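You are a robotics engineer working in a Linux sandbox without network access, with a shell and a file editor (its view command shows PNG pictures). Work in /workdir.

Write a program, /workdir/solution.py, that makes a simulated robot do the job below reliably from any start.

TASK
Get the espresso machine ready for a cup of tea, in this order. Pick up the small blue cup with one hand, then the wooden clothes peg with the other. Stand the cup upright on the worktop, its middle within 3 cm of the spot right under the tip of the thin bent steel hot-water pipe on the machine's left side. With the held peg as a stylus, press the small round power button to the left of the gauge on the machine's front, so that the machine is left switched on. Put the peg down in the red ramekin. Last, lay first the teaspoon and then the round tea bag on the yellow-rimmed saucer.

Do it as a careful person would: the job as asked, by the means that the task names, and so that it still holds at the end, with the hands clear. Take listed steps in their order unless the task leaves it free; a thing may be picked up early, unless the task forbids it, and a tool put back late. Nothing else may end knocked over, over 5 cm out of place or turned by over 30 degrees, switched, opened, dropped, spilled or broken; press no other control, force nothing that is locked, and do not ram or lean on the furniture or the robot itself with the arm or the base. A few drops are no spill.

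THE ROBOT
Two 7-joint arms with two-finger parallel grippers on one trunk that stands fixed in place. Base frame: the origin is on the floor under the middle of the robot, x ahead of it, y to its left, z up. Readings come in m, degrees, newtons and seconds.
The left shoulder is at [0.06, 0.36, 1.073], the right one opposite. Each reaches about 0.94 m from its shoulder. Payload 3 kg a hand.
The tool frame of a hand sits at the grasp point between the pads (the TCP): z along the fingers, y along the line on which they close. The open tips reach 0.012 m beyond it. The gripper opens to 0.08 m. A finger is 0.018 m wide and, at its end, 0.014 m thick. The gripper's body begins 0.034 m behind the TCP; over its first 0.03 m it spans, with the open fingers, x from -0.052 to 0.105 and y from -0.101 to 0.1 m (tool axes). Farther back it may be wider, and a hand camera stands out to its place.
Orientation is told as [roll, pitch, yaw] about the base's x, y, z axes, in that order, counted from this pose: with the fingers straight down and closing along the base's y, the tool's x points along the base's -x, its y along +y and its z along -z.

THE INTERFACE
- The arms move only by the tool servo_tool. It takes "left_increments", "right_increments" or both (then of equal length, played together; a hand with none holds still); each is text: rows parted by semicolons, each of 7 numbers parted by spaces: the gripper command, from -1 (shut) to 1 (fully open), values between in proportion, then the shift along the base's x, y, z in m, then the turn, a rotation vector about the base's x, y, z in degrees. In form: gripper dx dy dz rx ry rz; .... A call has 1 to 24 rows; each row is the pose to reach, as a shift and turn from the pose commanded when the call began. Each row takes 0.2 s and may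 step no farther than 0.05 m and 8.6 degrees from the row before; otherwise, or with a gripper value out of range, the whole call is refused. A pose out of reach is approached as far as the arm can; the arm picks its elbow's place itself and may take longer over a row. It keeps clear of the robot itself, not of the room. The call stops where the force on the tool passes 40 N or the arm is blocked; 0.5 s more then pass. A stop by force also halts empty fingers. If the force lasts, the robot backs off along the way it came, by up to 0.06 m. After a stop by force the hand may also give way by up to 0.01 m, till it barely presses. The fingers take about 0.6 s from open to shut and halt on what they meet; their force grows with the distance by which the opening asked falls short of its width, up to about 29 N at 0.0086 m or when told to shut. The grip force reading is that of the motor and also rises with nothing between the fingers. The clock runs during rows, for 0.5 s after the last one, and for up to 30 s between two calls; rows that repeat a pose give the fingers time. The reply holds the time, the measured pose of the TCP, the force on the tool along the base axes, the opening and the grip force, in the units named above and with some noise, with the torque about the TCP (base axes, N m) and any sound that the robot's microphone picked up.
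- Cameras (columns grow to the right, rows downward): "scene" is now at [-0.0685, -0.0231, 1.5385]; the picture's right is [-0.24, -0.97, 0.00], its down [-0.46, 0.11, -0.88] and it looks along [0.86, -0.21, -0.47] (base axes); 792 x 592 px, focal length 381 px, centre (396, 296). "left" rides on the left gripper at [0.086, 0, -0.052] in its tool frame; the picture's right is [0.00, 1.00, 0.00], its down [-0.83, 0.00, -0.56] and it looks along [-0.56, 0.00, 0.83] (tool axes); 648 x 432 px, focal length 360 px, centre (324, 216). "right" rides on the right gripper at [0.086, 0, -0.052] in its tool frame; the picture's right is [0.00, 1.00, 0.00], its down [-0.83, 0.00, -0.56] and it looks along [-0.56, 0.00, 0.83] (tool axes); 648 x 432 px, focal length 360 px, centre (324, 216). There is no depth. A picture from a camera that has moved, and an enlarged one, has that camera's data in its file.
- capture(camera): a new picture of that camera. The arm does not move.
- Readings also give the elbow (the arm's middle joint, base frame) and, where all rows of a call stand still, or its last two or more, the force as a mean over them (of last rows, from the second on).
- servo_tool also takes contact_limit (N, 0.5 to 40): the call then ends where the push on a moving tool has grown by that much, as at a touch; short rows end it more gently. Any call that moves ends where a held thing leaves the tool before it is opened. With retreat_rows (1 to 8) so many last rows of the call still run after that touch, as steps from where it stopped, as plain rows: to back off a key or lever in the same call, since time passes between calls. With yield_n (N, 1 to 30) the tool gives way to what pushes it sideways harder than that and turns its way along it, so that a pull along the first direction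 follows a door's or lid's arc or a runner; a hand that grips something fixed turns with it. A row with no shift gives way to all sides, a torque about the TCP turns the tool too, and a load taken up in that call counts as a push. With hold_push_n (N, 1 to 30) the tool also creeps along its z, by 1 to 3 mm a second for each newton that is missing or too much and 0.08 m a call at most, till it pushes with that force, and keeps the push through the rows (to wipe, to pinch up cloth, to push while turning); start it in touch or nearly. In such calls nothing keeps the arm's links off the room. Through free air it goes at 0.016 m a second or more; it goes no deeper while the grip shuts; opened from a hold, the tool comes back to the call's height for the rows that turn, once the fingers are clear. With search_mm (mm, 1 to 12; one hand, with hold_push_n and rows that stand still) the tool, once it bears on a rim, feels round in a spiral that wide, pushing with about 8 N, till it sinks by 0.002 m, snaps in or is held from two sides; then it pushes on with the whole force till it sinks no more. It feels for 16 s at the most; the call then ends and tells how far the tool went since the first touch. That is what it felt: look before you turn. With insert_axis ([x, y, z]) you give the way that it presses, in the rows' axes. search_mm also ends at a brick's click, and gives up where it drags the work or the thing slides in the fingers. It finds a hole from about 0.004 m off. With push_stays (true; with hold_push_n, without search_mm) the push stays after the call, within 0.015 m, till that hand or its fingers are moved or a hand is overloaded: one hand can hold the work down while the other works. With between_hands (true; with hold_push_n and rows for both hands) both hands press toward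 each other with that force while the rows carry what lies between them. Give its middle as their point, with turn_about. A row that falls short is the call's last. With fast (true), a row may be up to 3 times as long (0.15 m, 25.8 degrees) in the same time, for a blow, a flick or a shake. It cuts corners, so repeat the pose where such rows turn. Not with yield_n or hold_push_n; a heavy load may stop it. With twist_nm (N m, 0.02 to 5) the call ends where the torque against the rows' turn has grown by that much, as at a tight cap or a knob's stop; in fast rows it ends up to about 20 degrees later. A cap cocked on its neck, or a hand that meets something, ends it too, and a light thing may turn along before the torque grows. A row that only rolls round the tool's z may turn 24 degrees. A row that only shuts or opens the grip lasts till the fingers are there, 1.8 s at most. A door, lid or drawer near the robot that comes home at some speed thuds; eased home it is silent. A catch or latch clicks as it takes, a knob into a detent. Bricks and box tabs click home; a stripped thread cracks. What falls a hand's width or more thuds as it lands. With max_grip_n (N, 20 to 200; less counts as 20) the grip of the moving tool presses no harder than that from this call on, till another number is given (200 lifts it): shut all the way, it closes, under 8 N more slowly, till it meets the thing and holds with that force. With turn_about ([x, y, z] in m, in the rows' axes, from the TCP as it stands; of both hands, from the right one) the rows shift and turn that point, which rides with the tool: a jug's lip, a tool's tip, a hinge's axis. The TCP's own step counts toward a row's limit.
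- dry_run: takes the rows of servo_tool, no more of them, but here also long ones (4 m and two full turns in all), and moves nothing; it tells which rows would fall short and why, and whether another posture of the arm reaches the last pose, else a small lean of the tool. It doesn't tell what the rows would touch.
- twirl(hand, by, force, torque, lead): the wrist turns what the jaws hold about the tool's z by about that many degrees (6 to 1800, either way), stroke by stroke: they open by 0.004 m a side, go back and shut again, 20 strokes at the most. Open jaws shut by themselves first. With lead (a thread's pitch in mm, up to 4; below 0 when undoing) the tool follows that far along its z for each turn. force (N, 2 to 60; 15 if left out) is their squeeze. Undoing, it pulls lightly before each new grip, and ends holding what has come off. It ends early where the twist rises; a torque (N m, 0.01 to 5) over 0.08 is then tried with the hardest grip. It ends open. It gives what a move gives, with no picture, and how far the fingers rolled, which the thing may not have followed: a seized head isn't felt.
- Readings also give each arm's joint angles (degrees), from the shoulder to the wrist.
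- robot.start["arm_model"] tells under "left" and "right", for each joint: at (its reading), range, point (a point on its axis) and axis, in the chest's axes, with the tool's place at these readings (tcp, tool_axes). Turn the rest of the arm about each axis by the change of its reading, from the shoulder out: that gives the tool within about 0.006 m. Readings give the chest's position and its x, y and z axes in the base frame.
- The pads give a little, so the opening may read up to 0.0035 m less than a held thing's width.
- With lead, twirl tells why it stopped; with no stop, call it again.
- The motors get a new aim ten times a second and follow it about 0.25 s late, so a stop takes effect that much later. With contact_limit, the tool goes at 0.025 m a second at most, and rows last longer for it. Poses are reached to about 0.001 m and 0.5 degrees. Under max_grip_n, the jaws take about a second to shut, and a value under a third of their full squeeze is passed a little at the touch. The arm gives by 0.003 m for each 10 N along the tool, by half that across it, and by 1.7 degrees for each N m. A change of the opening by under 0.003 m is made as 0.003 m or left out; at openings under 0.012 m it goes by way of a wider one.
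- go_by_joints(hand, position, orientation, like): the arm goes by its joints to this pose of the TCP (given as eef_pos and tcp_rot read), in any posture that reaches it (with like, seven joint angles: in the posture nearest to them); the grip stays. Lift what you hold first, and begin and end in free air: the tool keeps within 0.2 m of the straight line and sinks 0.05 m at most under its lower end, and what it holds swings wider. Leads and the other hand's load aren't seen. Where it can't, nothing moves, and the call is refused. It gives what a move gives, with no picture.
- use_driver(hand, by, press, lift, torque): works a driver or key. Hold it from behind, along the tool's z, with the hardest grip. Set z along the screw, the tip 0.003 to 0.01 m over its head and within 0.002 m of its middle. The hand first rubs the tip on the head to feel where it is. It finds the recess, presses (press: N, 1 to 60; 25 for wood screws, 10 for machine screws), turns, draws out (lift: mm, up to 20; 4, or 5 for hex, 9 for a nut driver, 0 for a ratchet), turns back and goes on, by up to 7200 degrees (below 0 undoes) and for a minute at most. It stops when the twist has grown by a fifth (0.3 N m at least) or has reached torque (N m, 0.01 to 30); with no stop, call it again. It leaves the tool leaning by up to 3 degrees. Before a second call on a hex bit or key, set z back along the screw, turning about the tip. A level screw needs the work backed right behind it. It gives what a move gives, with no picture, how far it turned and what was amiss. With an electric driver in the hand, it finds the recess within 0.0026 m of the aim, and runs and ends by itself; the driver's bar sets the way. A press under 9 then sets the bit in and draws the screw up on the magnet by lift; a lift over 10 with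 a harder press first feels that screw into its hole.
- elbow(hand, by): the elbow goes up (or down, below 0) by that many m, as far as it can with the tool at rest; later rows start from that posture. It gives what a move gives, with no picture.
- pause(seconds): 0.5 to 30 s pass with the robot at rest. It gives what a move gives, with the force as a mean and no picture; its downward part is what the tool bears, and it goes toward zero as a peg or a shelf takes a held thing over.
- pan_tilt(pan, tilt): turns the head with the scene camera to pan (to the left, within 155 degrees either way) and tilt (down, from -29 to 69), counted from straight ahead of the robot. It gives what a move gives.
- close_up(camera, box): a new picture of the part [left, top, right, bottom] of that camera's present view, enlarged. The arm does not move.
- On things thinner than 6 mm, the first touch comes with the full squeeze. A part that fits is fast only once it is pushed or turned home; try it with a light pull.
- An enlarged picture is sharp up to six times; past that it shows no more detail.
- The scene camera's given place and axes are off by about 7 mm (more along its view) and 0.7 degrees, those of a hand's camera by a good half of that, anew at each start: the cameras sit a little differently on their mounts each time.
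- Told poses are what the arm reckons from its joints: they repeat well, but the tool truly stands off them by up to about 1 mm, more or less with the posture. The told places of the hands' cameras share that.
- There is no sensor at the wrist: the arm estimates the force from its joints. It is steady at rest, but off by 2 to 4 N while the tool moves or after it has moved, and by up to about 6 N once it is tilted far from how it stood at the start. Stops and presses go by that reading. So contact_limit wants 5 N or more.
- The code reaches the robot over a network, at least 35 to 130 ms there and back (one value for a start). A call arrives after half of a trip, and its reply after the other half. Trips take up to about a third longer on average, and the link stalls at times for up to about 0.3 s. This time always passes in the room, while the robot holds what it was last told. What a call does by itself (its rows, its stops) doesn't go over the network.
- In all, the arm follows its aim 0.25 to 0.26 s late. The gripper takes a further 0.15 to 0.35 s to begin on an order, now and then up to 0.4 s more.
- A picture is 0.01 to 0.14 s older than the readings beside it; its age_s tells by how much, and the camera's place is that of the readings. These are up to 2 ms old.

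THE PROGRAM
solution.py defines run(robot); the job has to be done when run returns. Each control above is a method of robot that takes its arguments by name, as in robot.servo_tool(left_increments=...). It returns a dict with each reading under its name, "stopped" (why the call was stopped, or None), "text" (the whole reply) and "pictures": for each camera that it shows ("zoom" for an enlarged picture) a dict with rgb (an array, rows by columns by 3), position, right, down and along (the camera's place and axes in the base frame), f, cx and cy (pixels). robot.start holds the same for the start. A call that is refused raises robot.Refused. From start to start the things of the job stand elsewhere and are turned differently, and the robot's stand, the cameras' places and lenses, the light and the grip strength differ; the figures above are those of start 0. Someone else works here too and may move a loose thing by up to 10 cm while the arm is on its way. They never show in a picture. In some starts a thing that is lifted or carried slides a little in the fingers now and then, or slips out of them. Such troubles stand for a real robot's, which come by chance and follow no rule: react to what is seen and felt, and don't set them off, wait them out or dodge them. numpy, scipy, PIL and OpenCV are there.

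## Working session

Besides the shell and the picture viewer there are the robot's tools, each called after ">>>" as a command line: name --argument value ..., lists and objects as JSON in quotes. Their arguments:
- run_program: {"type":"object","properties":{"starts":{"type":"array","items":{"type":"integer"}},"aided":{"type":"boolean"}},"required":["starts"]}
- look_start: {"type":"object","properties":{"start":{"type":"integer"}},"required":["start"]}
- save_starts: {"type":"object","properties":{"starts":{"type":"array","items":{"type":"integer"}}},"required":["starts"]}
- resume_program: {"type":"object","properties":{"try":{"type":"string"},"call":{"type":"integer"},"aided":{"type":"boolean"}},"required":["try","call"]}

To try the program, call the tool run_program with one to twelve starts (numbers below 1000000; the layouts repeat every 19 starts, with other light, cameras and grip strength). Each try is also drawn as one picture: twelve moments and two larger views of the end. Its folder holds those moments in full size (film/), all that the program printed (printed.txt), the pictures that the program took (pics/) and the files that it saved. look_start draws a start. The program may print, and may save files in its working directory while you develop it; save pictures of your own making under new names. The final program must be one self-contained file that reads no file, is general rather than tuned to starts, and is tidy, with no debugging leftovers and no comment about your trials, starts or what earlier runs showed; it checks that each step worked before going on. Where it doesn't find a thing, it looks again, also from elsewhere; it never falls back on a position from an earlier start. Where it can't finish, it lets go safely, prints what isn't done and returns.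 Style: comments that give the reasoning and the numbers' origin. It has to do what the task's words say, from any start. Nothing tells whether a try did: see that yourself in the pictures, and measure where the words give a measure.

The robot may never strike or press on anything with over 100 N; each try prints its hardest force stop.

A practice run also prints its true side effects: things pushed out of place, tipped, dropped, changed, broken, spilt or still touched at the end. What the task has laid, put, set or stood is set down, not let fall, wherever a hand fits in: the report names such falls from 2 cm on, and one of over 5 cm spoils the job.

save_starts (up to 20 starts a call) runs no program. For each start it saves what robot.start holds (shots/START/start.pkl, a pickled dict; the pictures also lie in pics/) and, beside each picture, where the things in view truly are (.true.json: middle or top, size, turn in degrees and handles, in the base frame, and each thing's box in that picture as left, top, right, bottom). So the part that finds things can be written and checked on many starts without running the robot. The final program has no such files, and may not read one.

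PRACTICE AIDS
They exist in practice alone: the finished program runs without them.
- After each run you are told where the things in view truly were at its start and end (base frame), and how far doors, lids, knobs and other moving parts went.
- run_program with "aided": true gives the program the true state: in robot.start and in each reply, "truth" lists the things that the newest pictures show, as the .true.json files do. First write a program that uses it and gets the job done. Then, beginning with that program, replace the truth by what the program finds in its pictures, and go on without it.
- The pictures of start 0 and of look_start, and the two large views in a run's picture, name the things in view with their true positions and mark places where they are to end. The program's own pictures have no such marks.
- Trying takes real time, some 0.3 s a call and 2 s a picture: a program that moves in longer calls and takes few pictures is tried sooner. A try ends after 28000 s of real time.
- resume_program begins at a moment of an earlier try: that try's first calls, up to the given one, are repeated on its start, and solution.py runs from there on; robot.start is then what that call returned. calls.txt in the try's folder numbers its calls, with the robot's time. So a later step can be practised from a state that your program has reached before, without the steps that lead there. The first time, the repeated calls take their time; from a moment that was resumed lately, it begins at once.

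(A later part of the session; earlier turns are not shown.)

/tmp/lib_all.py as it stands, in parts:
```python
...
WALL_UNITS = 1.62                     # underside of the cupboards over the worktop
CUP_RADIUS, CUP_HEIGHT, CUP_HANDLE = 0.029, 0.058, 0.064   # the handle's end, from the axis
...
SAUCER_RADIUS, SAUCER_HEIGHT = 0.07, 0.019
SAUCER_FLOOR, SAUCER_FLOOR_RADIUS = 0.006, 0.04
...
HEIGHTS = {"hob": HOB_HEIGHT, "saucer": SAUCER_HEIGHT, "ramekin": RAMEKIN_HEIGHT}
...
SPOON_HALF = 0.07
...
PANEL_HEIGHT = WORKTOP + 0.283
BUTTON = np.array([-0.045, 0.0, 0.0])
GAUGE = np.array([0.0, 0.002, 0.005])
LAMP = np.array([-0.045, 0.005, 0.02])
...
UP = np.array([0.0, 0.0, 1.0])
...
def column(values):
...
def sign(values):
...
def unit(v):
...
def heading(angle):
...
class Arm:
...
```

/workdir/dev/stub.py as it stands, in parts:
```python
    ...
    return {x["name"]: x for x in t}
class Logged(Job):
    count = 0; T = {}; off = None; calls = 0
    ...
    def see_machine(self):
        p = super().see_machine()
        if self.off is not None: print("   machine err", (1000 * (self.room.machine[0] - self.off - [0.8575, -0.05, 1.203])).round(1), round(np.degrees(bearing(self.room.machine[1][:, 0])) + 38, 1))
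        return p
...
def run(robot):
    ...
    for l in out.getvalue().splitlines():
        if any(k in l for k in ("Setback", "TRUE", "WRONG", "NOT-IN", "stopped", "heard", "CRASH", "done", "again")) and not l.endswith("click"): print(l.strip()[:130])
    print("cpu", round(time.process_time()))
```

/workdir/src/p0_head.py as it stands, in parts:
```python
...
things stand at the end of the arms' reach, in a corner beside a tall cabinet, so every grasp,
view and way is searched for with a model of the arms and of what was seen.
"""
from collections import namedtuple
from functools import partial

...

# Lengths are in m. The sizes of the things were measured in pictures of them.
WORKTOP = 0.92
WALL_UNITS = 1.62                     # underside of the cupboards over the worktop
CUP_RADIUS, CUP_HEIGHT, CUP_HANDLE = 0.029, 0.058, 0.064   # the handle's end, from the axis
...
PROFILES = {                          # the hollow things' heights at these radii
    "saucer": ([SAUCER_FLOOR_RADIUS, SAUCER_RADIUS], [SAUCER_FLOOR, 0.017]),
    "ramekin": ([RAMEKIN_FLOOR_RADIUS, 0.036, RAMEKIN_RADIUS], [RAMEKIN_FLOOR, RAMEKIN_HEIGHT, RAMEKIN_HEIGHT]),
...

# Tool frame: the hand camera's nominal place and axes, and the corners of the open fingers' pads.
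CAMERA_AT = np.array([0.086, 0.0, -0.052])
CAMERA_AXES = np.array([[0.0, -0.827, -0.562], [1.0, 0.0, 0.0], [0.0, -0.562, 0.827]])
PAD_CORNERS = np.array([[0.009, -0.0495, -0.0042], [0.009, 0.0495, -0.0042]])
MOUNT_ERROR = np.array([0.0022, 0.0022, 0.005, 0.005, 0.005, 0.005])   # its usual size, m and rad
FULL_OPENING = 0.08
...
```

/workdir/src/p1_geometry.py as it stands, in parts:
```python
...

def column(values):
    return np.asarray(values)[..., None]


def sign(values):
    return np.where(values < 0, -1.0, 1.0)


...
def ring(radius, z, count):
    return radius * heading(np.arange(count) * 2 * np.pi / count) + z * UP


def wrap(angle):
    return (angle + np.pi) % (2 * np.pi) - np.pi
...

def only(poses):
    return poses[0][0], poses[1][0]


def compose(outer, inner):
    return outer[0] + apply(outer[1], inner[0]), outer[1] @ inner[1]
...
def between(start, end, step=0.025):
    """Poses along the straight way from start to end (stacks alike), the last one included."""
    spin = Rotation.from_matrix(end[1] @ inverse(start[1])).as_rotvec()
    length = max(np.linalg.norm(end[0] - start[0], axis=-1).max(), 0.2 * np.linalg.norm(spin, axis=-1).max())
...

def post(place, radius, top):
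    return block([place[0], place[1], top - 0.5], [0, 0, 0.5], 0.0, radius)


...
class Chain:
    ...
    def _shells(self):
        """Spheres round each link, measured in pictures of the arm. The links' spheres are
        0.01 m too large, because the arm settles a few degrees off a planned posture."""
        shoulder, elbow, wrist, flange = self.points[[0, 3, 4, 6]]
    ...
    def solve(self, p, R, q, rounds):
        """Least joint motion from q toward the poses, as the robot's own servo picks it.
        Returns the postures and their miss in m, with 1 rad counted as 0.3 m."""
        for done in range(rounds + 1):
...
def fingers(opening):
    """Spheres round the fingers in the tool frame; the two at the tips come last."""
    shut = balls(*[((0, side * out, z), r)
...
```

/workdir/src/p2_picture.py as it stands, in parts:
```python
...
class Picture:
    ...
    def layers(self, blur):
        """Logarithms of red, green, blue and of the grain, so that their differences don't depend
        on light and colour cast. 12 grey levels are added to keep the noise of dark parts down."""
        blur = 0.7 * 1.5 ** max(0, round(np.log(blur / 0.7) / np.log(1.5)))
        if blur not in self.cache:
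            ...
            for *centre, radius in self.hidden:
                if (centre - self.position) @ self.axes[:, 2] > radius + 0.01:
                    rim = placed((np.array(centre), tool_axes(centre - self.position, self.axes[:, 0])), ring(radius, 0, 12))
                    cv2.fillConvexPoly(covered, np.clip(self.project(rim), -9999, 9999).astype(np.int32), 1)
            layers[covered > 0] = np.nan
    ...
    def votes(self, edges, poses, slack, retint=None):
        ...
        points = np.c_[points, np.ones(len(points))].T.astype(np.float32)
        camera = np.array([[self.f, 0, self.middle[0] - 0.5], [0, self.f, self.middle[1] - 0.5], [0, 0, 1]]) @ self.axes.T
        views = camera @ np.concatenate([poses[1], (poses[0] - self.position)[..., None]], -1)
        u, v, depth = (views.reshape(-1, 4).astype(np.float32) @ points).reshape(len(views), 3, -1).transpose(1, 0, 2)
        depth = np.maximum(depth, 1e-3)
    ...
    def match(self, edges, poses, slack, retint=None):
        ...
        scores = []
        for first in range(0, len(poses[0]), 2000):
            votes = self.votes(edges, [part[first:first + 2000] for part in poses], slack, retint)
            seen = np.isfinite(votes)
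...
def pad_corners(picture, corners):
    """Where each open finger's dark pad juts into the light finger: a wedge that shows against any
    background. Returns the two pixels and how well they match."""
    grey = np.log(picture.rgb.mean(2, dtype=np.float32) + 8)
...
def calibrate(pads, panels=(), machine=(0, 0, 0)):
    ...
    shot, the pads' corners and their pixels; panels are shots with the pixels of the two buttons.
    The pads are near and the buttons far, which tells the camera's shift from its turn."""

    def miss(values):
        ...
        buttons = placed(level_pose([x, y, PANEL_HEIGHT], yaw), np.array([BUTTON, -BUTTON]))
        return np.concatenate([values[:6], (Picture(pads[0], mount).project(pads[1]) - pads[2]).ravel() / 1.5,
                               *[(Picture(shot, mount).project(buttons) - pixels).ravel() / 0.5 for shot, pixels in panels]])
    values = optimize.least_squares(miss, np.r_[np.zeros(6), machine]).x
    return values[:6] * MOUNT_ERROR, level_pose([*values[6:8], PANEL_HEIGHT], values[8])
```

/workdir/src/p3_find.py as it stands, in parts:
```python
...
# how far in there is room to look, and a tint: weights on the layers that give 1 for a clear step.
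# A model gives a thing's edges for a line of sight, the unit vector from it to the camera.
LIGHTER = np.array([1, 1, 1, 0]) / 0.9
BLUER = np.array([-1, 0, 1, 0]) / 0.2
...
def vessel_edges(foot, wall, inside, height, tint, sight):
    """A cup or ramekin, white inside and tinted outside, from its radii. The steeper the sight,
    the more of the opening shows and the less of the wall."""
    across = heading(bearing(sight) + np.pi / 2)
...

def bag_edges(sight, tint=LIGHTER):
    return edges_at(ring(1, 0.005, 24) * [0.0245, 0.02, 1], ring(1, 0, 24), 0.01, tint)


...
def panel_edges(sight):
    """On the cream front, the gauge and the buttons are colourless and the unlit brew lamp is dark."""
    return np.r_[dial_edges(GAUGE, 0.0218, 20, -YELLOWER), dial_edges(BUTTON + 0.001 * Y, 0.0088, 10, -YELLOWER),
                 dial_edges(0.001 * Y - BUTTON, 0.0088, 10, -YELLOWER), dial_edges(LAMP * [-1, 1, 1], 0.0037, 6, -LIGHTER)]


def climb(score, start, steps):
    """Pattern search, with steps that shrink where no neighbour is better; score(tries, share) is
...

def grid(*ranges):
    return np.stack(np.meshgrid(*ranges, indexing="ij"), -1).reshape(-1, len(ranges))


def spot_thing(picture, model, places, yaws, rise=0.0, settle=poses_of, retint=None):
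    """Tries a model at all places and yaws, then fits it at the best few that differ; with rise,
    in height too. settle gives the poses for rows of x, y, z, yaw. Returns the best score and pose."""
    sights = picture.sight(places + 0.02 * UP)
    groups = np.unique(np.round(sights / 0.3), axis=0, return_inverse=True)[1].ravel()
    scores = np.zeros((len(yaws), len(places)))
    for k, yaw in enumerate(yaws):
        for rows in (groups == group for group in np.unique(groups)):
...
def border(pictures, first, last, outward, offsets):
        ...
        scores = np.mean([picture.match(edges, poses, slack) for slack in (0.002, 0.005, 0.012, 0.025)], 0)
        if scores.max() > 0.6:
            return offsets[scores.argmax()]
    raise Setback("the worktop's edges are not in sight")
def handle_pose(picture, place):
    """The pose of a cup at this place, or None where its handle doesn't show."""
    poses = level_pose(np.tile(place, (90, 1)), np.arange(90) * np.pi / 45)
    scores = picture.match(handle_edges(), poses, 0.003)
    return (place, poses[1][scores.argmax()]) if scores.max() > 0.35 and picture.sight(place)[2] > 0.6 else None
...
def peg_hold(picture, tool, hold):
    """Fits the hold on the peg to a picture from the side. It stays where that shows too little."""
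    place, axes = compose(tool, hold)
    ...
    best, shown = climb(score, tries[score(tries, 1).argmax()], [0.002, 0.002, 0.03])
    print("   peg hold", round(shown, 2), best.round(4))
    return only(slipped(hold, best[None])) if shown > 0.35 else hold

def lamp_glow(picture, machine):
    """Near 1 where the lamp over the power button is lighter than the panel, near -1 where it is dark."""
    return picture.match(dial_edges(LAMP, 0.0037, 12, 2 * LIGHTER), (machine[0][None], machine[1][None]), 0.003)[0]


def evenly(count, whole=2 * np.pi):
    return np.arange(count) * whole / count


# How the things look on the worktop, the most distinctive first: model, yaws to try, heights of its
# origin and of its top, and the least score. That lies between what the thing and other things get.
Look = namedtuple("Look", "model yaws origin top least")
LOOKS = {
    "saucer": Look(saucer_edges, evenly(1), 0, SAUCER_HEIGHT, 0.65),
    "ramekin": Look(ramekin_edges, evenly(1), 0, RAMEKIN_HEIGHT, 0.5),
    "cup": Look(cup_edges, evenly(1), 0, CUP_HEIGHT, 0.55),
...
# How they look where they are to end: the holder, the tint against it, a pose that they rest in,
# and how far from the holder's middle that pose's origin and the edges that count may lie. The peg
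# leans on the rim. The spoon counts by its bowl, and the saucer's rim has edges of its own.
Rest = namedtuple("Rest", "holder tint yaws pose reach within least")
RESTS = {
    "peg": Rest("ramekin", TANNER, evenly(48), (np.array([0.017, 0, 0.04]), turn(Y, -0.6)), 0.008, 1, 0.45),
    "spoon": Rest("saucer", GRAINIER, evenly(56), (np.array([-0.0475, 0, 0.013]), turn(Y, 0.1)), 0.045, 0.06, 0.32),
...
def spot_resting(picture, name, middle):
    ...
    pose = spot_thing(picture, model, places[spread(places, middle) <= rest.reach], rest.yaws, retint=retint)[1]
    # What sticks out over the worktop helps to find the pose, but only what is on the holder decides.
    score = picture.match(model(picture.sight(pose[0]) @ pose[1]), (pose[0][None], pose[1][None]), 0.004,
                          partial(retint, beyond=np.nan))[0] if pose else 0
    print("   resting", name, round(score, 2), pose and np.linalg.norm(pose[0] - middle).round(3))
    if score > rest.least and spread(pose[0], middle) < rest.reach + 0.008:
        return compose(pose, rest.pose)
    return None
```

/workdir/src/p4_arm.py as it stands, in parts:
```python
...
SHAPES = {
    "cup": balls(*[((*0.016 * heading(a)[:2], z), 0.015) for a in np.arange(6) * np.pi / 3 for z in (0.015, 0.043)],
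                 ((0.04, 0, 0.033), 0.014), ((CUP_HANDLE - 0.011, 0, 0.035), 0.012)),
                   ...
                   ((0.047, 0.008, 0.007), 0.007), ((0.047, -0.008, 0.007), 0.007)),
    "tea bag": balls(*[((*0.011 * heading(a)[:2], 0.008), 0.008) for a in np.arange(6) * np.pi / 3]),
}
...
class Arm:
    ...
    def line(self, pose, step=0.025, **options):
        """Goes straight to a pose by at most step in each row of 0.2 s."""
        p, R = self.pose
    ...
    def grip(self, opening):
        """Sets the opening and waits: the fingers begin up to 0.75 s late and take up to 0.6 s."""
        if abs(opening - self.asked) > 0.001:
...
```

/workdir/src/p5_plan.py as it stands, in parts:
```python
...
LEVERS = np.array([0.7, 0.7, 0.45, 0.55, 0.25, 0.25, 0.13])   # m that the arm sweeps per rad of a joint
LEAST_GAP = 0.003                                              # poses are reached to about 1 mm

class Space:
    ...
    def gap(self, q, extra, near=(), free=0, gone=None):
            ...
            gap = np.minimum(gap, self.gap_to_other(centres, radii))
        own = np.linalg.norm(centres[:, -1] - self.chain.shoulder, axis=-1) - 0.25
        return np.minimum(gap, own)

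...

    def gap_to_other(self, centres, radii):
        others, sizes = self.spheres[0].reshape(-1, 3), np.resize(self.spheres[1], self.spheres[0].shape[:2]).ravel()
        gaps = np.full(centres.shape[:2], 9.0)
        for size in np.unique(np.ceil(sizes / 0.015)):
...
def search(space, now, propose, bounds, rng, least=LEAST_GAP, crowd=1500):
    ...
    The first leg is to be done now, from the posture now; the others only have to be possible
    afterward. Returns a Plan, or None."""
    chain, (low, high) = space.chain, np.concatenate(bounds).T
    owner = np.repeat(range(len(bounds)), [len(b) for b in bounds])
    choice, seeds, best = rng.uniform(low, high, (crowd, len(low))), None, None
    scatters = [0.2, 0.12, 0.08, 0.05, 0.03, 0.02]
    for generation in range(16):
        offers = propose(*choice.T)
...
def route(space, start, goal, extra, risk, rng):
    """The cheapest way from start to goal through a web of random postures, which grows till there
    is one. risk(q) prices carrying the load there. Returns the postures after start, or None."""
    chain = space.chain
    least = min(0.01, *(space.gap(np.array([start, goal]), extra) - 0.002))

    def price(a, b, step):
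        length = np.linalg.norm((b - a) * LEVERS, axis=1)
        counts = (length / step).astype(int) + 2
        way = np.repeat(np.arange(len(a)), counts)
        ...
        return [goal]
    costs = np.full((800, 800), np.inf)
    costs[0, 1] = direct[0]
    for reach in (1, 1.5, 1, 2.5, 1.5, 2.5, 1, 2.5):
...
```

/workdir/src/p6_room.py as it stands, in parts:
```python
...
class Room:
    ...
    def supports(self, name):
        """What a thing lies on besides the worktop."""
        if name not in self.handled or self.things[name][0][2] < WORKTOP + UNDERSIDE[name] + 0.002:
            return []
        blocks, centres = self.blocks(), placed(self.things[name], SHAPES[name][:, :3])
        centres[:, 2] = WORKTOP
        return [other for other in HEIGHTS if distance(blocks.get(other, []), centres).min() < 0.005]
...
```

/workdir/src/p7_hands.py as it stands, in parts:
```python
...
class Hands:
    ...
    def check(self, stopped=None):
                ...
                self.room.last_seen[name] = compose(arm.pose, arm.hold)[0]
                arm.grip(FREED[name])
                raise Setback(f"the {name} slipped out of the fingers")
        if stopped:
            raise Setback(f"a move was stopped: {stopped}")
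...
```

```bash
cd /workdir/dev; python3 - <<'E'
from ed import sub
# ---- p0
sub('p0','''view and way is searched for with a model of the arms and of what was seen.
"""''','''view and way is searched for with a model of the arms and of what was seen.

Lengths are in m and angles in rad. A pose is a place and a matrix whose columns are its axes.
"""''')
sub('p0','''# Lengths are in m. The sizes of the things were measured in pictures of them.
WORKTOP = 0.92
''','''# Heights, sizes and shapes, as measured in pictures of the kitchen and the things. Where they
# stand is not assumed: that is found anew each time.
WORKTOP = 0.92
''')
sub('p0','''# Tool frame: the hand camera's nominal place and axes, and the corners of the open fingers' pads.
''','''# Tool frame: the hand camera's place and axes as specified, and the corners of the open fingers'
# pads as measured. The mount's error is specified as about 4 mm, most along the view, and 0.4 degrees.
''')
sub('p0','''0.005, 0.005, 0.005, 0.005])   # its usual size, m and rad''','''0.005, 0.005, 0.005, 0.005])     # shift and turn''')
sub('p0','''    "saucer": ([SAUCER_FLOOR_RADIUS, SAUCER_RADIUS], [SAUCER_FLOOR, 0.017]),''','''    "saucer": ([SAUCER_FLOOR_RADIUS, SAUCER_RADIUS], [SAUCER_FLOOR, SAUCER_HEIGHT - 0.002]),''')
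# ---- p1
sub('p1','''def column(values):
''','''def column(values):
    """Adds an axis, so that a stack of numbers scales a stack of vectors."""
''')
sub('p1','''def sign(values):
''','''def sign(values):
    """Like np.sign, but never 0."""
''')
sub('p1','''def only(poses):
''','''def only(poses):
    """The pose in a stack of one."""
''')
sub('p1','''def compose(outer, inner):''','''def stack_of(pose):
    return pose[0][None], pose[1][None]


def compose(outer, inner):''')
sub('p1','''def wrap(angle):''','''def evenly(count, whole=2 * np.pi):
    return np.arange(count) * whole / count


def grid(*ranges):
    """All combinations of values from the ranges, as rows."""
    return np.stack(np.meshgrid(*ranges, indexing="ij"), -1).reshape(-1, len(ranges))


def wrap(angle):''')
sub('p1','heading(np.arange(count) * 2 * np.pi / count)','heading(evenly(count))')
sub('p1','''    """Poses along the straight way from start to end (stacks alike), the last one included."""''','''    """Poses along the straight way from start to end (stacks alike), the last one included.
    A turn counts by what it moves the wrist, 0.2 m behind the fingers."""''')
sub('p1','''def post(place, radius, top):
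''','''def post(place, radius, top):
    """A cylinder that reaches down into the worktop."""
''')
sub('p1','''        """Spheres round each link, measured in pictures of the arm. The links' spheres are
        0.01 m too large, because the arm settles a few degrees off a planned posture."""''','''        """Spheres round each link, by the joint that turns it, measured in pictures of the arm.
        Those of the links are 0.01 m too large, since the arm may settle a few degrees off a posture."""''')
sub('p1','''        Returns the postures and their miss in m, with 1 rad counted as 0.3 m."""''','''        Returns the postures and their miss in m, with 1 rad counted as 0.3 m. The steps are
        damped and kept under 0.4 rad, so that they stay sound near a stretched arm."""''')
sub('p1','''    """Spheres round the fingers in the tool frame; the two at the tips come last."""''','''    """Spheres round the fingers, which are 0.018 m wide and 0.014 m thick at their ends, in the
    tool frame. The two at the tips come last."""''')
# ---- p2
sub('p2','''        on light and colour cast. 12 grey levels are added to keep the noise of dark parts down."""''','''        on light and colour cast. 12 grey levels are added to keep the noise of dark parts down.
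        The blur (pixels) is rounded to a few steps, so that the layers can be used again."""''')
sub('p2','''                if (centre - self.position) @ self.axes[:, 2] > radius + 0.01:
                    rim = placed((np.array(centre), tool_axes(centre - self.position, self.axes[:, 0])), ring(radius, 0, 12))
''','''                ray = centre - self.position
                if ray @ self.axes[:, 2] > radius + 0.01:
                    rim = placed((np.array(centre), tool_axes(ray, self.axes[:, 0])), ring(radius, 0, 12))
''')
sub('p2','''        camera = np.array([[self.f, 0, self.middle[0] - 0.5], [0, self.f, self.middle[1] - 0.5], [0, 0, 1]]) @ self.axes.T
        views = camera @ np.concatenate([poses[1], (poses[0] - self.position)[..., None]], -1)
''','''        cx, cy = self.middle - 0.5            # OpenCV counts from the middle of the first pixel
        camera = np.array([[self.f, 0, cx], [0, self.f, cy], [0, 0, 1]]) @ self.axes.T
        views = camera @ np.concatenate([poses[1], column(poses[0] - self.position)], -1)
''')
sub('p2','''        for first in range(0, len(poses[0]), 2000):
''','''        for first in range(0, len(poses[0]), 2000):       # in batches that cv2.remap takes
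''')
sub('p2','''    background. Returns the two pixels and how well they match."""''','''    background. Returns the two pixels and how well they match. The windows searched allow for
    three times the mount's usual error."""''')
sub('p2','''    The pads are near and the buttons far, which tells the camera's shift from its turn."""''','''    The pads are near and the buttons far, which tells the camera's shift from its turn. A corner
    is located to about 1.5 pixels, and a button, fitted with the whole panel, to 0.5."""''')
sub('p2','''        return np.concatenate([values[:6], (Picture(pads[0], mount).project(pads[1]) - pads[2]).ravel() / 1.5,
                               *[(Picture(shot, mount).project(buttons) - pixels).ravel() / 0.5 for shot, pixels in panels]])
''','''        misses = [(Picture(pads[0], mount).project(pads[1]) - pads[2]) / 1.5]
        misses += [(Picture(shot, mount).project(buttons) - pixels) / 0.5 for shot, pixels in panels]
        return np.r_[values[:6], np.concatenate(misses).ravel()]
''')
# ---- p3
sub('p3','''# A model gives a thing's edges for a line of sight, the unit vector from it to the camera.
''','''# A model gives a thing's edges for a line of sight, the unit vector from it to the camera. The
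# divisors of the tints are the steps measured at the faintest edges of each kind.
''')
sub('p3','''    the more of the opening shows and the less of the wall."""''','''    the more of the opening shows and the less of the wall; an edge is left out where what lies
    beside it shows too narrow to be sampled."""''')
sub('p3','''def bag_edges(sight, tint=LIGHTER):
''','''def bag_edges(sight, tint=LIGHTER):
    """It is a little oval: 0.049 by 0.04 m."""
''')
sub('p3','''    return np.r_[dial_edges(GAUGE, 0.0218, 20, -YELLOWER), dial_edges(BUTTON + 0.001 * Y, 0.0088, 10, -YELLOWER),
                 dial_edges(0.001 * Y - BUTTON, 0.0088, 10, -YELLOWER), dial_edges(LAMP * [-1, 1, 1], 0.0037, 6, -LIGHTER)]
''','''    return np.r_[dial_edges(GAUGE, 0.0218, 20, -YELLOWER),
                 dial_edges(0.001 * Y + BUTTON, 0.0088, 10, -YELLOWER),
                 dial_edges(0.001 * Y - BUTTON, 0.0088, 10, -YELLOWER),
                 dial_edges(LAMP * [-1, 1, 1], 0.0037, 6, -LIGHTER)]
''')
sub('p3','''def grid(*ranges):
    return np.stack(np.meshgrid(*ranges, indexing="ij"), -1).reshape(-1, len(ranges))


''','')
sub('p3','''def evenly(count, whole=2 * np.pi):
    return np.arange(count) * whole / count


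''','')
sub('p3','''    in height too. settle gives the poses for rows of x, y, z, yaw. Returns the best score and pose."""
    sights = picture.sight(places + 0.02 * UP)
''','''    in height too. settle gives the poses for rows of x, y, z, yaw. Returns the best score and pose.
    The first slack spans the places' spacing of 0.004 to 0.005 m; it narrows as the fit does."""
    sights = picture.sight(places + 0.02 * UP)
    # Places that are seen from nearly the same side share one model.
''')
sub('p3','''        if scores.max() > 0.6:
''','''        if scores.max() > 0.6:        # more than half of the line, at all of the slacks
''')
sub('p3','''    """The pose of a cup at this place, or None where its handle doesn't show."""
    poses = level_pose(np.tile(place, (90, 1)), np.arange(90) * np.pi / 45)
''','''    """The pose of a cup at this place, or None where its handle doesn't show: one side of it has
    to, from so high up that the cup can't hide it."""
    poses = level_pose(np.tile(place, (90, 1)), evenly(90))
''')
sub('p3','''    """Fits the hold on the peg to a picture from the side. It stays where that shows too little."""''','''    """Fits the hold on the peg to a picture from the side, for slips of up to the pads' width.
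    The hold stays as it was where less than a third of the peg's outline shows."""''')
sub('p3','''    print("   peg hold", round(shown, 2), best.round(4))
''','')
sub('p3','(machine[0][None], machine[1][None])','stack_of(machine)')
sub('p3','''    print("   resting", name, round(score, 2), pose and np.linalg.norm(pose[0] - middle).round(3))
''','')
sub('p3','''    # What sticks out over the worktop helps to find the pose, but only what is on the holder decides.
    score = picture.match(model(picture.sight(pose[0]) @ pose[1]), (pose[0][None], pose[1][None]), 0.004,
                          partial(retint, beyond=np.nan))[0] if pose else 0
    if score > rest.least and spread(pose[0], middle) < rest.reach + 0.008:
        return compose(pose, rest.pose)
    return None
''','''    if pose is None or spread(pose[0], middle) > rest.reach + 0.008:
        return None
    # What sticks out over the worktop helps to find the pose, but only what is on the holder decides.
    edges = model(picture.sight(pose[0]) @ pose[1])
    score = picture.match(edges, stack_of(pose), 0.004, partial(retint, beyond=np.nan))[0]
    return compose(pose, rest.pose) if score > rest.least else None
''')
sub('p3','''# and how far from the holder's middle that pose's origin and the edges that count may lie. The peg
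# leans on the rim. The spoon counts by its bowl, and the saucer's rim has edges of its own.
''','''# how far from the holder's middle that pose's origin and the edges that count may lie, and the
# least score, halfway between a full and an empty holder's. The peg leans on the rim. The spoon
# counts by its bowl, and the saucer's rim, 0.015 m with the slack, has edges of its own.
''')
sub('p3','0.008, 1, 0.45),','0.008, 1, 0.47),')
# ---- p4
sub('p4','''}


UNDERSIDE''','''}
UNDERSIDE''')
sub('p4','''heading(a)[:2], z), 0.015) for a in np.arange(6) * np.pi / 3 for''','''heading(a)[:2], z), 0.015) for a in evenly(6) for''')
sub('p4','''for a in np.arange(6) * np.pi / 3]),''','''for a in evenly(6)]),''')
sub('p4','''        """Goes straight to a pose by at most step in each row of 0.2 s."""''','''        """Goes straight to a pose by at most step and 5 degrees in each row of 0.2 s; a call takes 24."""''')
sub('p4','''        """Sets the opening and waits: the fingers begin up to 0.75 s late and take up to 0.6 s."""''','''        """Sets the opening and waits: the fingers begin up to 0.75 s late and take up to 0.6 s,
        which four rows and the call's own last 0.5 s cover."""''')
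# ---- p5
sub('p5','''LEAST_GAP = 0.003                                              # poses are reached to about 1 mm''','''LEAST_GAP = 0.003                   # poses are reached to about 1 mm, and things are seen to about 2''')
sub('p5','''        own = np.linalg.norm(centres[:, -1] - self.chain.shoulder, axis=-1) - 0.25
''','''        own = np.linalg.norm(centres[:, -1] - self.chain.shoulder, axis=-1) - 0.25     # a hand's length
''')
sub('p5','''    def gap_to_other(self, centres, radii):
''','''    def gap_to_other(self, centres, radii):
        """Spheres of about one size share a tree; gaps wider than a link are of no interest."""
''')
sub('p5','''    afterward. Returns a Plan, or None."""''','''    afterward. Returns a Plan, or None.
    Costs only rank motions that all fit. They are scaled so that a grip, a gap or a joint's freedom
    at the end of what is still good costs about 1, and a pose out of reach more than all of them."""''')
sub('p5','''    scatters = [0.2, 0.12, 0.08, 0.05, 0.03, 0.02]
''','''    scatters = [0.2, 0.12, 0.08, 0.05, 0.03, 0.02]      # shares of the ranges, once something fits
''')
sub('p5','''    is one. risk(q) prices carrying the load there. Returns the postures after start, or None."""''','''    is one. risk(q) prices carrying the load there. Returns the postures after start, or None.
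    A way keeps 0.01 m clear, or as much as its ends do, and pays for gaps of less than about 0.03 m."""''')
sub('p5','''    def price(a, b, step):
''','''    def price(a, b, step):
        """Each link costs a little extra, for the stop at its end."""
''')
sub('p5','''    costs = np.full((800, 800), np.inf)
''','''    costs = np.full((600, 600), np.inf)       # room for 70 new postures in each of 8 rounds
''')
E
cat > /tmp/p6_edit.py <<'E'
import sys; sys.path.insert(0,'/workdir/dev')
from ed import sub
sub('p6','''    def blocks(self):
        known = {''','''    def blocks(self):
        """The obstacles by name. The fittings are measured from the worktop's edges. Till the
        machine is found, all of the worktop counts as taken."""
        known = {''')
sub('p6','''                block([self.front + 1.27, 0, WALL_UNITS + 0.5], [1, 2, 0.5]),
''','''                block([self.front + 1.27, 0, WALL_UNITS + 0.5], [1, 2, 0.5]),      # wall cupboards
''')
sub('p6','''        """How much harm a fall from these places would do: more from high up, and near the edges."""''','''        """How much harm a fall from these places would do: 1 for each 0.05 m of height, and more
        near the edges, where the thing could bounce on to the floor or the hob."""''')
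sub('p6','''        """The poses in which a thing rests at rows of x, y, z, yaw: it tips so that its balance is lowest."""''','''        """The poses in which a thing rests at rows of x, y, z, yaw: it tips so that its balance is
        lowest. The steepest is the peg's slope in the ramekin."""''')
sub('p6','''        """How far a thing is raised before it is carried off."""''','''        """How far a thing is raised before it is carried off: 0.02 m, and out of what it lies in."""''')
sub('p6','max([HEIGHTS[other] - 0.006 for','max([HEIGHTS[other] - SAUCER_FLOOR for')
sub('p6','''        """The shift that draws a thing out from under the saucer's rim, where it reaches under that."""''','''        """The shift that draws a thing out from under the saucer's rim, where it reaches under
        that, till its spheres are a radius clear. Lifted there, it would tip the saucer."""''')
sub('p6','''    along its x, their lowest corner a little over its underside, or over a holder that is in their
    way, which costs depth of grip. Where they close askew, the thing turns to fit them."""''','''    along its x, their lowest corner a little over its underside, or over a holder that is in their
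    way, which costs depth of grip. Where they close askew, the thing turns to fit them.
    A fingertip reaches 0.009 m to either side, 0.014 m outward and 0.012 m beyond the TCP."""''')
sub('p6','''    p = point - 0.007 * R[:, :, 2]
''','''    p = point - 0.007 * R[:, :, 2]        # it lies between the last 0.01 m of the pads
''')
sub('p6','''    swept = grid([-0.012, 0, 0.012], np.linspace(-1, 1, 13), [0.012])
    tips = placed((p, R), swept * np.stack(np.broadcast_arrays(1, column(opening / 2 + 0.017), 1), -1))
''','''    swept = grid(np.array([-1, 0, 1]) * (0.009 + LEAST_GAP), np.linspace(-1, 1, 13), [0.012])
    tips = placed((p, R), swept * np.stack(np.broadcast_arrays(1, column(opening / 2 + 0.014 + LEAST_GAP), 1), -1))
''')
sub('p6','''    ranges of tilt keep the camera off both pipe and worktop: one with it below, one with it on top."""''','''    ranges of tilt keep the camera off both pipe and worktop: one with it below, one with it on top.
    The lower the grip, the less the cup can swivel in it."""''')
sub('p6','''    The less the fingers tilt, the longer is the line along which they hold."""''','''    The less the fingers tilt, the longer is the line along which they hold. They open 0.0075 m
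    wider on either side than the peg is thick, as they do for the spoon."""''')
sub('p6','''    leg, cost = pinch(room, "spoon", along, skew, R, span(0.02, skew), over * np.interp(along, [-0.045, -0.01], [0.3, 1]))
    return leg, cost + tilt ** 2 + 3 * np.abs(lean) + 30 * lean ** 2 + 2 * np.abs(skew) + 100 * over - 60 * np.minimum(along, 0)
''','''    arch = np.interp(along, [-0.045, -0.01], [0.3, 1])
    leg, cost = pinch(room, "spoon", along, skew, R, span(0.02, skew), over * arch)
    askew = tilt ** 2 + 3 * np.abs(lean) + 30 * lean ** 2 + 2 * np.abs(skew)
    return leg, cost + askew + 100 * over + 60 * np.maximum(-along, 0)
''')
sub('p6','''    """The motion that puts a thing on any free place of the worktop, as it lay."""''','''    """The motion that puts a thing on any free place of the worktop, as it lay: within reach, and
    half a spoon's length from the edges."""''')
sub('p6','''        taken = [b for other, pose in room.things.items() for b in outline_of(other, pose)] + [post(room.spot, 0.04, 1)]
''','''        taken = room.all_but(["worktop"]) + [post(room.spot, 0.04, 1)]
''')
sub('p6','''    The handle stands out over the rim, and had better not point at the tea bag."""''','''    The handle stands out over the rim, and had better not point at the tea bag. The spoon comes
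    down level till its handle is on the rim, so the bowl sinks by 0.01 m when it is let go."""''')
sub('p6','''    bag = room.things.get("tea bag")
    cost = 0 if bag is None else 2 * dislike(np.linalg.norm(place - SPOON_HALF * axes[:, :, 0] - bag[0], axis=1) - 0.03, 0.03)
''','''    end, bag = place - SPOON_HALF * axes[:, :, 0], room.things.get("tea bag")
    cost = 0 if bag is None else 2 * dislike(spread(end, bag[0]) - 0.03, 0.03)
''')
sub('p6','''    tips = placed(compose((place, axes), undo(hold)), grid([-0.009, 0.009], [-0.042, 0.042], [0.012]))
    out = np.linalg.norm((tips - middle)[..., :2], axis=-1).max(1)
    height = np.interp(out, [SAUCER_FLOOR_RADIUS, SAUCER_RADIUS], [SAUCER_FLOOR, SAUCER_HEIGHT]) + 0.003
''','''    corners = grid([-0.009, 0.009], np.array([-1, 1]) * (FREED["tea bag"] / 2 + 0.014), [0.012])
    out = spread(placed(compose((place, axes), undo(hold)), corners), middle).max(1)
    height = np.interp(out, [SAUCER_FLOOR_RADIUS, SAUCER_RADIUS], [SAUCER_FLOOR, SAUCER_HEIGHT]) + LEAST_GAP
''')
# ---- p7
sub('p7','''        self.rng = np.random.default_rng(0)
''','''        self.rng = np.random.default_rng(0)       # for the searches
''')
sub('p7','''    def risk(self, arm, q):
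''','''    def risk(self, arm, q):
        """The cup counts threefold: it could tip over or break."""
''')
sub('p7','''    def go(self, arm, goal):
''','''    def go(self, arm, goal):
        """Goes to a posture by a free way, unless the arm is within a degree of it."""
''')
sub('p7','''        """Takes an arm out of the way of the other's postures. A load stays over the worktop."""''','''        """Takes an arm out of the way of the other's postures. A load stays low over the worktop,
        and the cup upright."""''')
sub('p7','''            print("   again", gap, freedom, miss, len(between(arm.pose, leg.poses[-1])))
''','')
sub('p7','''        Returns the leg as fitted to what was seen."""''','''        Returns the leg as fitted to what was seen. It is planned anew where it no longer fits or
        no longer begins within a step of the hand."""''')
sub('p7','''            way_in = leg._replace(poses=[tuple(part[None] for part in arm.pose), *leg.poses[::-1]])
''','''            way_in = leg._replace(poses=[stack_of(arm.pose), *leg.poses[::-1]])
''')
sub('p7','''    def leave(self, arm, poses):
''','''    def leave(self, arm, poses):
        """Follows poses away from the work, at 0.075 m a second."""
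''')
sub('p7','''            sight = target - column(''','''            # The last 0.07 m before the target are its own and its holder's room.
            sight = target - column(''')
# ---- p8
sub('p8','''MOVED_AT_MOST = 0.12
''','''MOVED_AT_MOST = 0.12    # someone else may move a thing by 0.1 m
''')
sub('p8','''MOVED = 0.012       # m: a smaller''','''MOVED = 0.012           # a smaller''')
sub('p8','''            self.pads[arm] = (shot''','''            # Without a clear match the camera is taken as specified.
            self.pads[arm] = (shot''')
sub('p8','''        front = border(pictures(right, left), [0, -0.25], [0, 0.1], -X, np.arange(0.35, 0.75, 0.001)) + 0.01
        wall = border(pictures(left, right), [front + 0.02, 0], [front + 0.3, 0], Y, np.arange(0, 0.5, 0.001))
        # The hob's dark skirt looks like worktop for 0.007 m.
        hob = border(pictures(right, left), [front + 0.08, 0], [front + 0.35, 0], -Y, np.arange(-0.55, -0.1, 0.001)) + 0.007
''','''        front = border(pictures(right, left), [0, -0.25], [0, 0.1], -X, (0.35, 0.75)) + 0.01
        wall = border(pictures(left, right), [front + 0.02, 0], [front + 0.3, 0], Y, (0, 0.5))
        # The hob's dark skirt looks like worktop for 0.007 m.
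        hob = border(pictures(right, left), [front + 0.08, 0], [front + 0.35, 0], -Y, (-0.55, -0.1)) + 0.007
''')
sub('p3','''def border(pictures, first, last, outward, offsets):''','''def border(pictures, first, last, outward, limits):''')
sub('p3','''    edges = straight(np.r_[first, WORKTOP]''','''    offsets = np.arange(*limits, 0.001)
    edges = straight(np.r_[first, WORKTOP]''')
sub('p8','''        """Each edge is measured by the hand that starts more nearly over it; the head looks last."""''','''        """Finds the worktop's edges anywhere within the arms' reach. Each is measured by the hand
        that begins more nearly over it; the head looks last."""''')
sub('p8','''            places = grid(room.front + np.arange(0.2, 0.5, 0.005), np.arange(room.hob, room.wall, 0.005), [PANEL_HEIGHT])
            yaws = np.arange(-1.5, 0.5, 0.15)
''','''            depths, widths = np.arange(0.2, 0.5, 0.005), np.arange(room.hob, room.wall, 0.005)
            places, yaws = grid(room.front + depths, widths, [PANEL_HEIGHT]), np.arange(-1.5, 0.5, 0.15)
''')
sub('p8','''        print("   panel", round(score, 2))
        if score < 0.65:
''','''        if score < 0.65:          # the gauge and one button make that much
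''')
sub('p8','''        self.right.mount, room.machine = calibrate(self.pads[self.right], self.panels, [*pose[0][:2], bearing(pose[1][:, 0])])
''','''        guess = [*pose[0][:2], bearing(pose[1][:, 0])]
        self.right.mount, room.machine = calibrate(self.pads[self.right], self.panels, guess)
''')
sub('p8','''        where the sight is flatter than given or something else is in it."""''','''        where the sight is flatter than given, something else is in it, or it is far off the picture.
        A thing that has been in a hand may lie on a holder, or partly so."""''')
sub('p8','''        places = grid(room.front + np.arange(0, 0.45, 0.004), np.arange(room.hob, room.wall, 0.004), [WORKTOP + look.origin])
''','''        depths, widths = np.arange(0, 0.45, 0.004), np.arange(room.hob, room.wall, 0.004)
        places = grid(room.front + depths, widths, [WORKTOP + look.origin])
''')
sub('p8','''        self.score = score
''','')
sub('p8','''        names of those seen."""''','''        names of those seen. Only the wanted ones are trusted to a sight flatter than 27 degrees."""''')
sub('p8','''            if attempt % 2 == 0 and name in room.last_seen:
                target[:2] = np.clip(room.last_seen[name][:2], [room.front, room.hob], [room.front + 0.27, room.wall - 0.05])
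''','''            if attempt % 2 == 0 and name in room.last_seen:     # but not under the machine or at the cabinet
                limits = [room.front, room.hob], [room.front + 0.27, room.wall - 0.05]
                target[:2] = np.clip(room.last_seen[name][:2], *limits)
''')
sub('p8','''            azimuth = self.rng.uniform(-1.5, 2.5)
            self.aim(arm, target, (0.33, 0.45), (0.8, 1.55), cost=lambda camera: 4 * camera[:, 2, 2]
                     - min(attempt, 1) * 2 * camera[:, :, 2] @ heading(azimuth))
''','''            self.overlook(arm, target, (0.33, 0.45), attempt > 0)
''')
sub('p8','''                azimuth = self.rng.uniform(-1.5, 2.5)
                self.aim(self.right, room.things[holder][0], (0.24, 0.35), (0.9, 1.55), cost=lambda camera: 6 * camera[:, 2, 2]
                         - (attempt - 1) * 3 * camera[:, :, 2] @ heading(azimuth))
''','''                self.overlook(self.right, room.things[holder][0], (0.24, 0.35), attempt > 1)
''')
sub('p8','''    def locate(self, name):''','''    def overlook(self, arm, target, distances, anew):
        """Aims a camera at the target from as steeply above as can be; anew, from some other side."""
        wish = anew * 0.5 * heading(self.rng.uniform(-1.5, 2.5)) - UP
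        self.aim(arm, target, distances, (0.8, 1.55), cost=lambda camera: -5 * camera[:, :, 2] @ wish)

    def locate(self, name):''')
# ---- p9
sub('p9','''TRIES = 8
''','''TRIES = 8       # for each step: four with the grip that the hand has, and four more with a new one
''')
sub('p9','''        self.pressed = False

    def take''','''        self.pressed = False      # whether the button may have been pressed since the lamp was seen dark
        self.setbacks = 0         # in the present step

    def take''')
sub('p9','''            grip = motions[0](room, *choice[:cuts[0]])
            return [grip] + [use(room, grip[0].hold, *choice[first:last]) for use, first, last in zip(uses, cuts, cuts[1:])]
''','''            leg, cost = motions[0](room, *choice[:cuts[0]])
            return [(leg, cost)] + [use(room, leg.hold, *choice[a:b]) for use, a, b in zip(uses, cuts, cuts[1:])]
''')
sub('p9','leg.poses[0][0]) > 0.003:','leg.poses[0][0]) > LEAST_GAP:')
sub('p9','''    def bring(self, arm, motion, purpose, look):
        return self.approach(arm, lambda *choice: [motion(self.room, arm.hold, *choice)], [motion.bounds], purpose, look)
''','''    def bring(self, arm, motion, purpose, look):
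        """Carries the load to where a motion with it begins, and returns that motion's leg."""
        def propose(*choice):
            return [motion(self.room, arm.hold, *choice)]
        return self.approach(arm, propose, [motion.bounds], purpose, look)
''')
sub('p9','''        """Sets the load down: it may go beyond its place by that much to find the ground."""''','''        """Sets the load down: it may go beyond its place by that much to find the ground. A touch
        up to 0.015 m early is taken for the ground, since the load may have slid in the fingers."""''')
sub('p9','''        print("   lamp", round(glow, 2))
        if abs(glow) < 0.4:
''','''        if abs(glow) < 0.4:       # less than half of its rim tells either way
''')
sub('p9','''        """Goes in by 0.002 m at a time, till the button clicks or the push is more than a switch takes."""
        rest = np.array(self.rig.readings["left_ft_force"])
''','''        """Goes in by 0.002 m at a time, less than the button's travel, till it clicks or the push is
        more than the 25 N that a switch takes. The range allows for a peg that slides back."""
        rest = np.array(self.rig.readings["left_ft_force"])
''')
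sub('p9','''            print("   press", round(depth + 0.004, 3), round((rest - readings["left_ft_force"]) @ inward, 1), readings.get("heard"))
''','')
sub('p9','''        def look(plan):
            picture = self.view(self.right)
            self.confirm(picture, "saucer")
        self.deliver(self.right, name, motion, look)
''','''        self.deliver(self.right, name, motion, lambda plan: self.confirm(self.view(self.right), "saucer"))
''')
sub('p9','''        for self.setbacks in range(TRIES):
            try:
                if self.setbacks == TRIES // 2 and self.room:
''','''        for count in range(TRIES):
            self.setbacks = count
            try:
                if count == TRIES // 2 and self.room:
''')
sub('p9','''            print("DONE", words, self.rig.readings["time_s"])
''','')
E
python3 /tmp/p6_edit.py; cd /workdir; awk 'length>120{print FILENAME": "FNR": "length}' src/p*.py; cat src/p9_job.py | sed -n 1,75p
```

```text
# ---------------------------------------------------------------- the job

TRIES = 8       # for each step: four with the grip that the hand has, and four more with a new one


class Job(Eyes):
    """The steps of the task. Each checks its result, and can be begun anew after a setback."""

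    def __init__(self, robot):
        super().__init__(robot)
        self.pressed = False      # whether the button may have been pressed since the lamp was seen dark
        self.setbacks = 0         # in the present step

    def take(self, arm, name, *uses):
        """Picks a thing up with a grip that suits the motions which are to follow."""
        if arm.load == name:
            return
        room, motions = self.room, [GRIPS[name], *uses]
        cuts = np.cumsum([len(motion.bounds) for motion in motions])

        def propose(*choice):
            leg, cost = motions[0](room, *choice[:cuts[0]])
            return [(leg, cost)] + [use(room, leg.hold, *choice[a:b]) for use, a, b in zip(uses, cuts, cuts[1:])]
        self.locate(name)
        leg = self.approach(arm, propose, [motion.bounds for motion in motions], f"take the {name}",
                            lambda plan: self.confirm(self.view(arm), name))
        if self.enter(arm, leg.poses) and np.linalg.norm(arm.pose[0] - leg.poses[0][0]) > LEAST_GAP:
            self.leave(arm, leg.poses[1:])
            del room.things[name]
            raise Setback(f"the fingers met something on their way to the {name}")
        arm.grip(0.0)
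        arm.load, arm.hold, way_out, lift = name, leg.hold, room.way_out(name), room.lift(name)
        del room.things[name]
        room.stowed.discard(name)
        room.handled |= {name} & RESTS.keys()
        if not arm.holds():
            arm.load = None
            arm.grip(leg.opening)
            self.leave(arm, leg.poses[1:])
            raise Setback(f"the fingers missed the {name}")
        if way_out.any():
            self.enter(arm, shifted(arm.pose, way_out + 0.001 * UP)[1:])
        self.leave(arm, shifted(arm.pose, lift * UP)[1:])

    def bring(self, arm, motion, purpose, look):
        """Carries the load to where a motion with it begins, and returns that motion's leg."""
        def propose(*choice):
            return [motion(self.room, arm.hold, *choice)]
        return self.approach(arm, propose, [motion.bounds], purpose, look)

    def put(self, arm, motion, look=lambda plan: None, beyond=0.0):
        """Sets the load down: it may go beyond its place by that much to find the ground. A touch
        up to 0.015 m early is taken for the ground, since the load may have slid in the fingers."""
        name = arm.load
        leg = self.bring(arm, motion, f"put the {name} down", look)
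        p, R = leg.poses[0]
        if self.enter(arm, [(p - beyond * UP, R), *leg.poses[1:]]) and np.linalg.norm(arm.pose[0] - p) > 0.015:
            self.leave(arm, leg.poses[1:])
            raise Setback(f"the {name} met something on its way down")
        place, axes = compose(arm.pose, arm.hold)
        self.room.note(name, (place - (place[2] - WORKTOP) * UP * (name == "cup"), axes))
        arm.load = None
        arm.grip(leg.opening)
        self.leave(arm, leg.poses[1:])

    def watch(self, plan, target, elevations, azimuths, cost=lambda along: 0):
        """Brings the right camera to see the target and, from the side, the peg in the left hand."""
        closing = self.left.pose[1][:, 1]
        self.aim(self.right, target, (0.24, 0.42), elevations, azimuths, postures=plan.postures, cost=lambda camera:
                 cost(camera[:, :, 2]) + 6 * np.maximum(0.6 - np.abs(camera[:, :, 2] @ closing), 0))

    def look_round(self):
        """The machine stands at the back, toward the corner. Two views of it, with the camera
        rolled apart, let the camera's own errors be told from the machine's place."""
        if self.room is None:
```

```bash
cd /workdir/dev; python3 - <<'E'
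from ed import sub
sub('p7','''                arm.grip(FREED[name])
                raise''','''                arm.grip(FREED[name])
                self.back_off(arm)
                raise''')
sub('p7','''    def risk(self, arm, q):''','''    def passable(self, arm, leg):
        """Whether the hand can go straight from where it is through a leg's poses, in their order."""
        leg = leg._replace(poses=[stack_of(arm.pose), *leg.poses])
        _, gap, freedom, miss = self.space(arm).follow(arm.q[None], leg)
        return gap[0] > 0.001 and freedom[0] > 0 and miss[0] < 0.001

    def back_off(self, arm):
        """What the fingers lost may stand between them, so they leave it by a cup's height:
        straight up if there is room, or else backward."""
        p, R = arm.pose
        for way in (UP, unit(UP - R[:, 2]), -R[:, 2]):
            goal = p + CUP_HEIGHT * way, R
            if self.passable(arm, Leg([stack_of(goal)], arm.extra(), ("worktop",), 2)):
                arm.line(goal, 0.015)
                return

    def risk(self, arm, q):''')
sub('p7','''            way_in = leg._replace(poses=[stack_of(arm.pose), *leg.poses[::-1]])
            _, gap, freedom, miss = self.space(arm).follow(arm.q[None], way_in)
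            leg = subset(leg, 0)
            if gap[0] > 0.001 and freedom[0] > 0 and miss[0] < 0.001 and len(between(arm.pose, leg.poses[-1])) < 2:
                return leg
''','''            close = len(between(arm.pose, only(leg.poses[-1]))) == 1
            if close and self.passable(arm, leg._replace(poses=leg.poses[::-1])):
                return subset(leg, 0)
''')
s=open('stub.py').read()
s=s.replace('''class Logged(Job):''','''_spot, _hold, _glow, _resting = spot_thing, peg_hold, lamp_glow, spot_resting
LAST = [0]
def spot_thing(*a, **k):
    r = _spot(*a, **k); LAST[0] = r[0]; return r
def peg_hold(picture, tool, hold):
    r = _hold(picture, tool, hold); print("   peg hold", (1000 * (r[0] - hold[0])).round(1), round(np.degrees(np.arccos(min(1, r[1][:, 0] @ hold[1][:, 0]))), 1), "KEPT" * (r is hold)); return r
def lamp_glow(*a):
    r = _glow(*a); print("   lamp", round(r, 2)); return r
def spot_resting(picture, name, middle):
    r = _resting(picture, name, middle); print("   resting", name, round(LAST[0], 2), r and (r[0] - middle).round(3)); return r
class Logged(Job):
    score = property(lambda self: LAST[0])
    def attempt(self, step):
        r = super().attempt(step); print("STEP", step.__name__, r, self.rig.readings["time_s"]); return r''')
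s=s.replace('''        p = super().see_machine()
''','''        p = super().see_machine(); print("   panel", round(LAST[0], 2))
''')
s=s.replace('''"done", "again"''','''"done", "KEPT"''')
open('stub.py','w').write(s)
E
sh fk.sh 4 -d
```

```text
 0 4 ok t 182 cpu 21    ## slipped peg |   ## sits [0.765, -0.102, 0.006] rise 0 | peg slipped out of fingers.
 1 4 ok t 164 cpu 19    ## moved saucer
 2 4 ok t 214 cpu 22    ## slipped peg |   ## sits [0.75, -0.003, 0.006] rise 0 | peg slipped out of fingers. |   ## moved ramekin
 3 4 ok t 203 cpu 21    ## slipped peg |   ## sits [0.694, -0.019, 0.006] rise 0 | peg slipped out of fingers. |   ## moved ramekin
 4 4 ok t 168 cpu 20    ## slipped spoon |   ## sits [0.802, -0.205, 0.0] rise 0 | spoon slipped out of fingers.
 5 4 ok t 165 cpu 20    ## moved spoon
 6 4 ok t 174 cpu 19    ## slipped peg |   ## sits [0.703, 0.148, 0.006] rise 0 | peg slipped out of fingers.
 7 4 ok t 201 cpu 25    ## moved peg | peg is not where it was. |   ## slipped peg |   ## sits [0.593, 0.112, 0.006] rise 0 | peg slipped out of fingers.
 8 4 ok t 202 cpu 22    ## moved spoon | spoon is not where it was. |   ## slipped spoon |   ## sits [0.573, -0.155, 0.008] rise -3 | spoon slipped out of fingers.
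 9 4 ok t 201 cpu 23    ## moved ramekin |   ## slipped peg |   ## sits [0.825, -0.04, 0.006] rise 0 | peg slipped out of fingers.
 10 4 ok t 214 cpu 22    ## moved spoon |   ## slipped peg | peg slipped out of fingers.
 11 4 ok t 190 cpu 21    ## moved spoon |   ## slipped peg |   ## sits [0.781, 0.013, 0.006] rise 0 | peg slipped out of fingers.
 12 4 ok t 155 cpu 16 (-0.01, 'fittings', 'left', 0) 
 13 4 ok t 210 cpu 21    ## slipped peg |   ## sits [0.668, 0.137, 0.006] rise 0 | peg slipped out of fingers. |   ## moved saucer | saucer is not where it was.
 14 4 ok t 210 cpu 21    ## slipped peg |   ## sits [0.653, 0.205, 0.051] rise 0 | peg slipped out of fingers.
 15 4 ok t 175 cpu 18    ## moved ramekin
 16 4 ok t 194 cpu 22    ## slipped peg |   ## sits [0.612, 0.143, 0.006] rise 0 | peg slipped out of fingers. |   ## moved spoon
 17 4 ok t 158 cpu 16    ## moved tea bag
 18 4 ok t 205 cpu 21    ## slipped peg |   ## sits [0.805, -0.088, 0.006] rise 0 | peg slipped out of fingers. |   ## moved saucer
```

```bash
cd /workdir; rm -rf /tmp/src_v4; cp -r src /tmp/src_v4; sh dev/build.sh dev/stub.py
```

```text
(no output)
```

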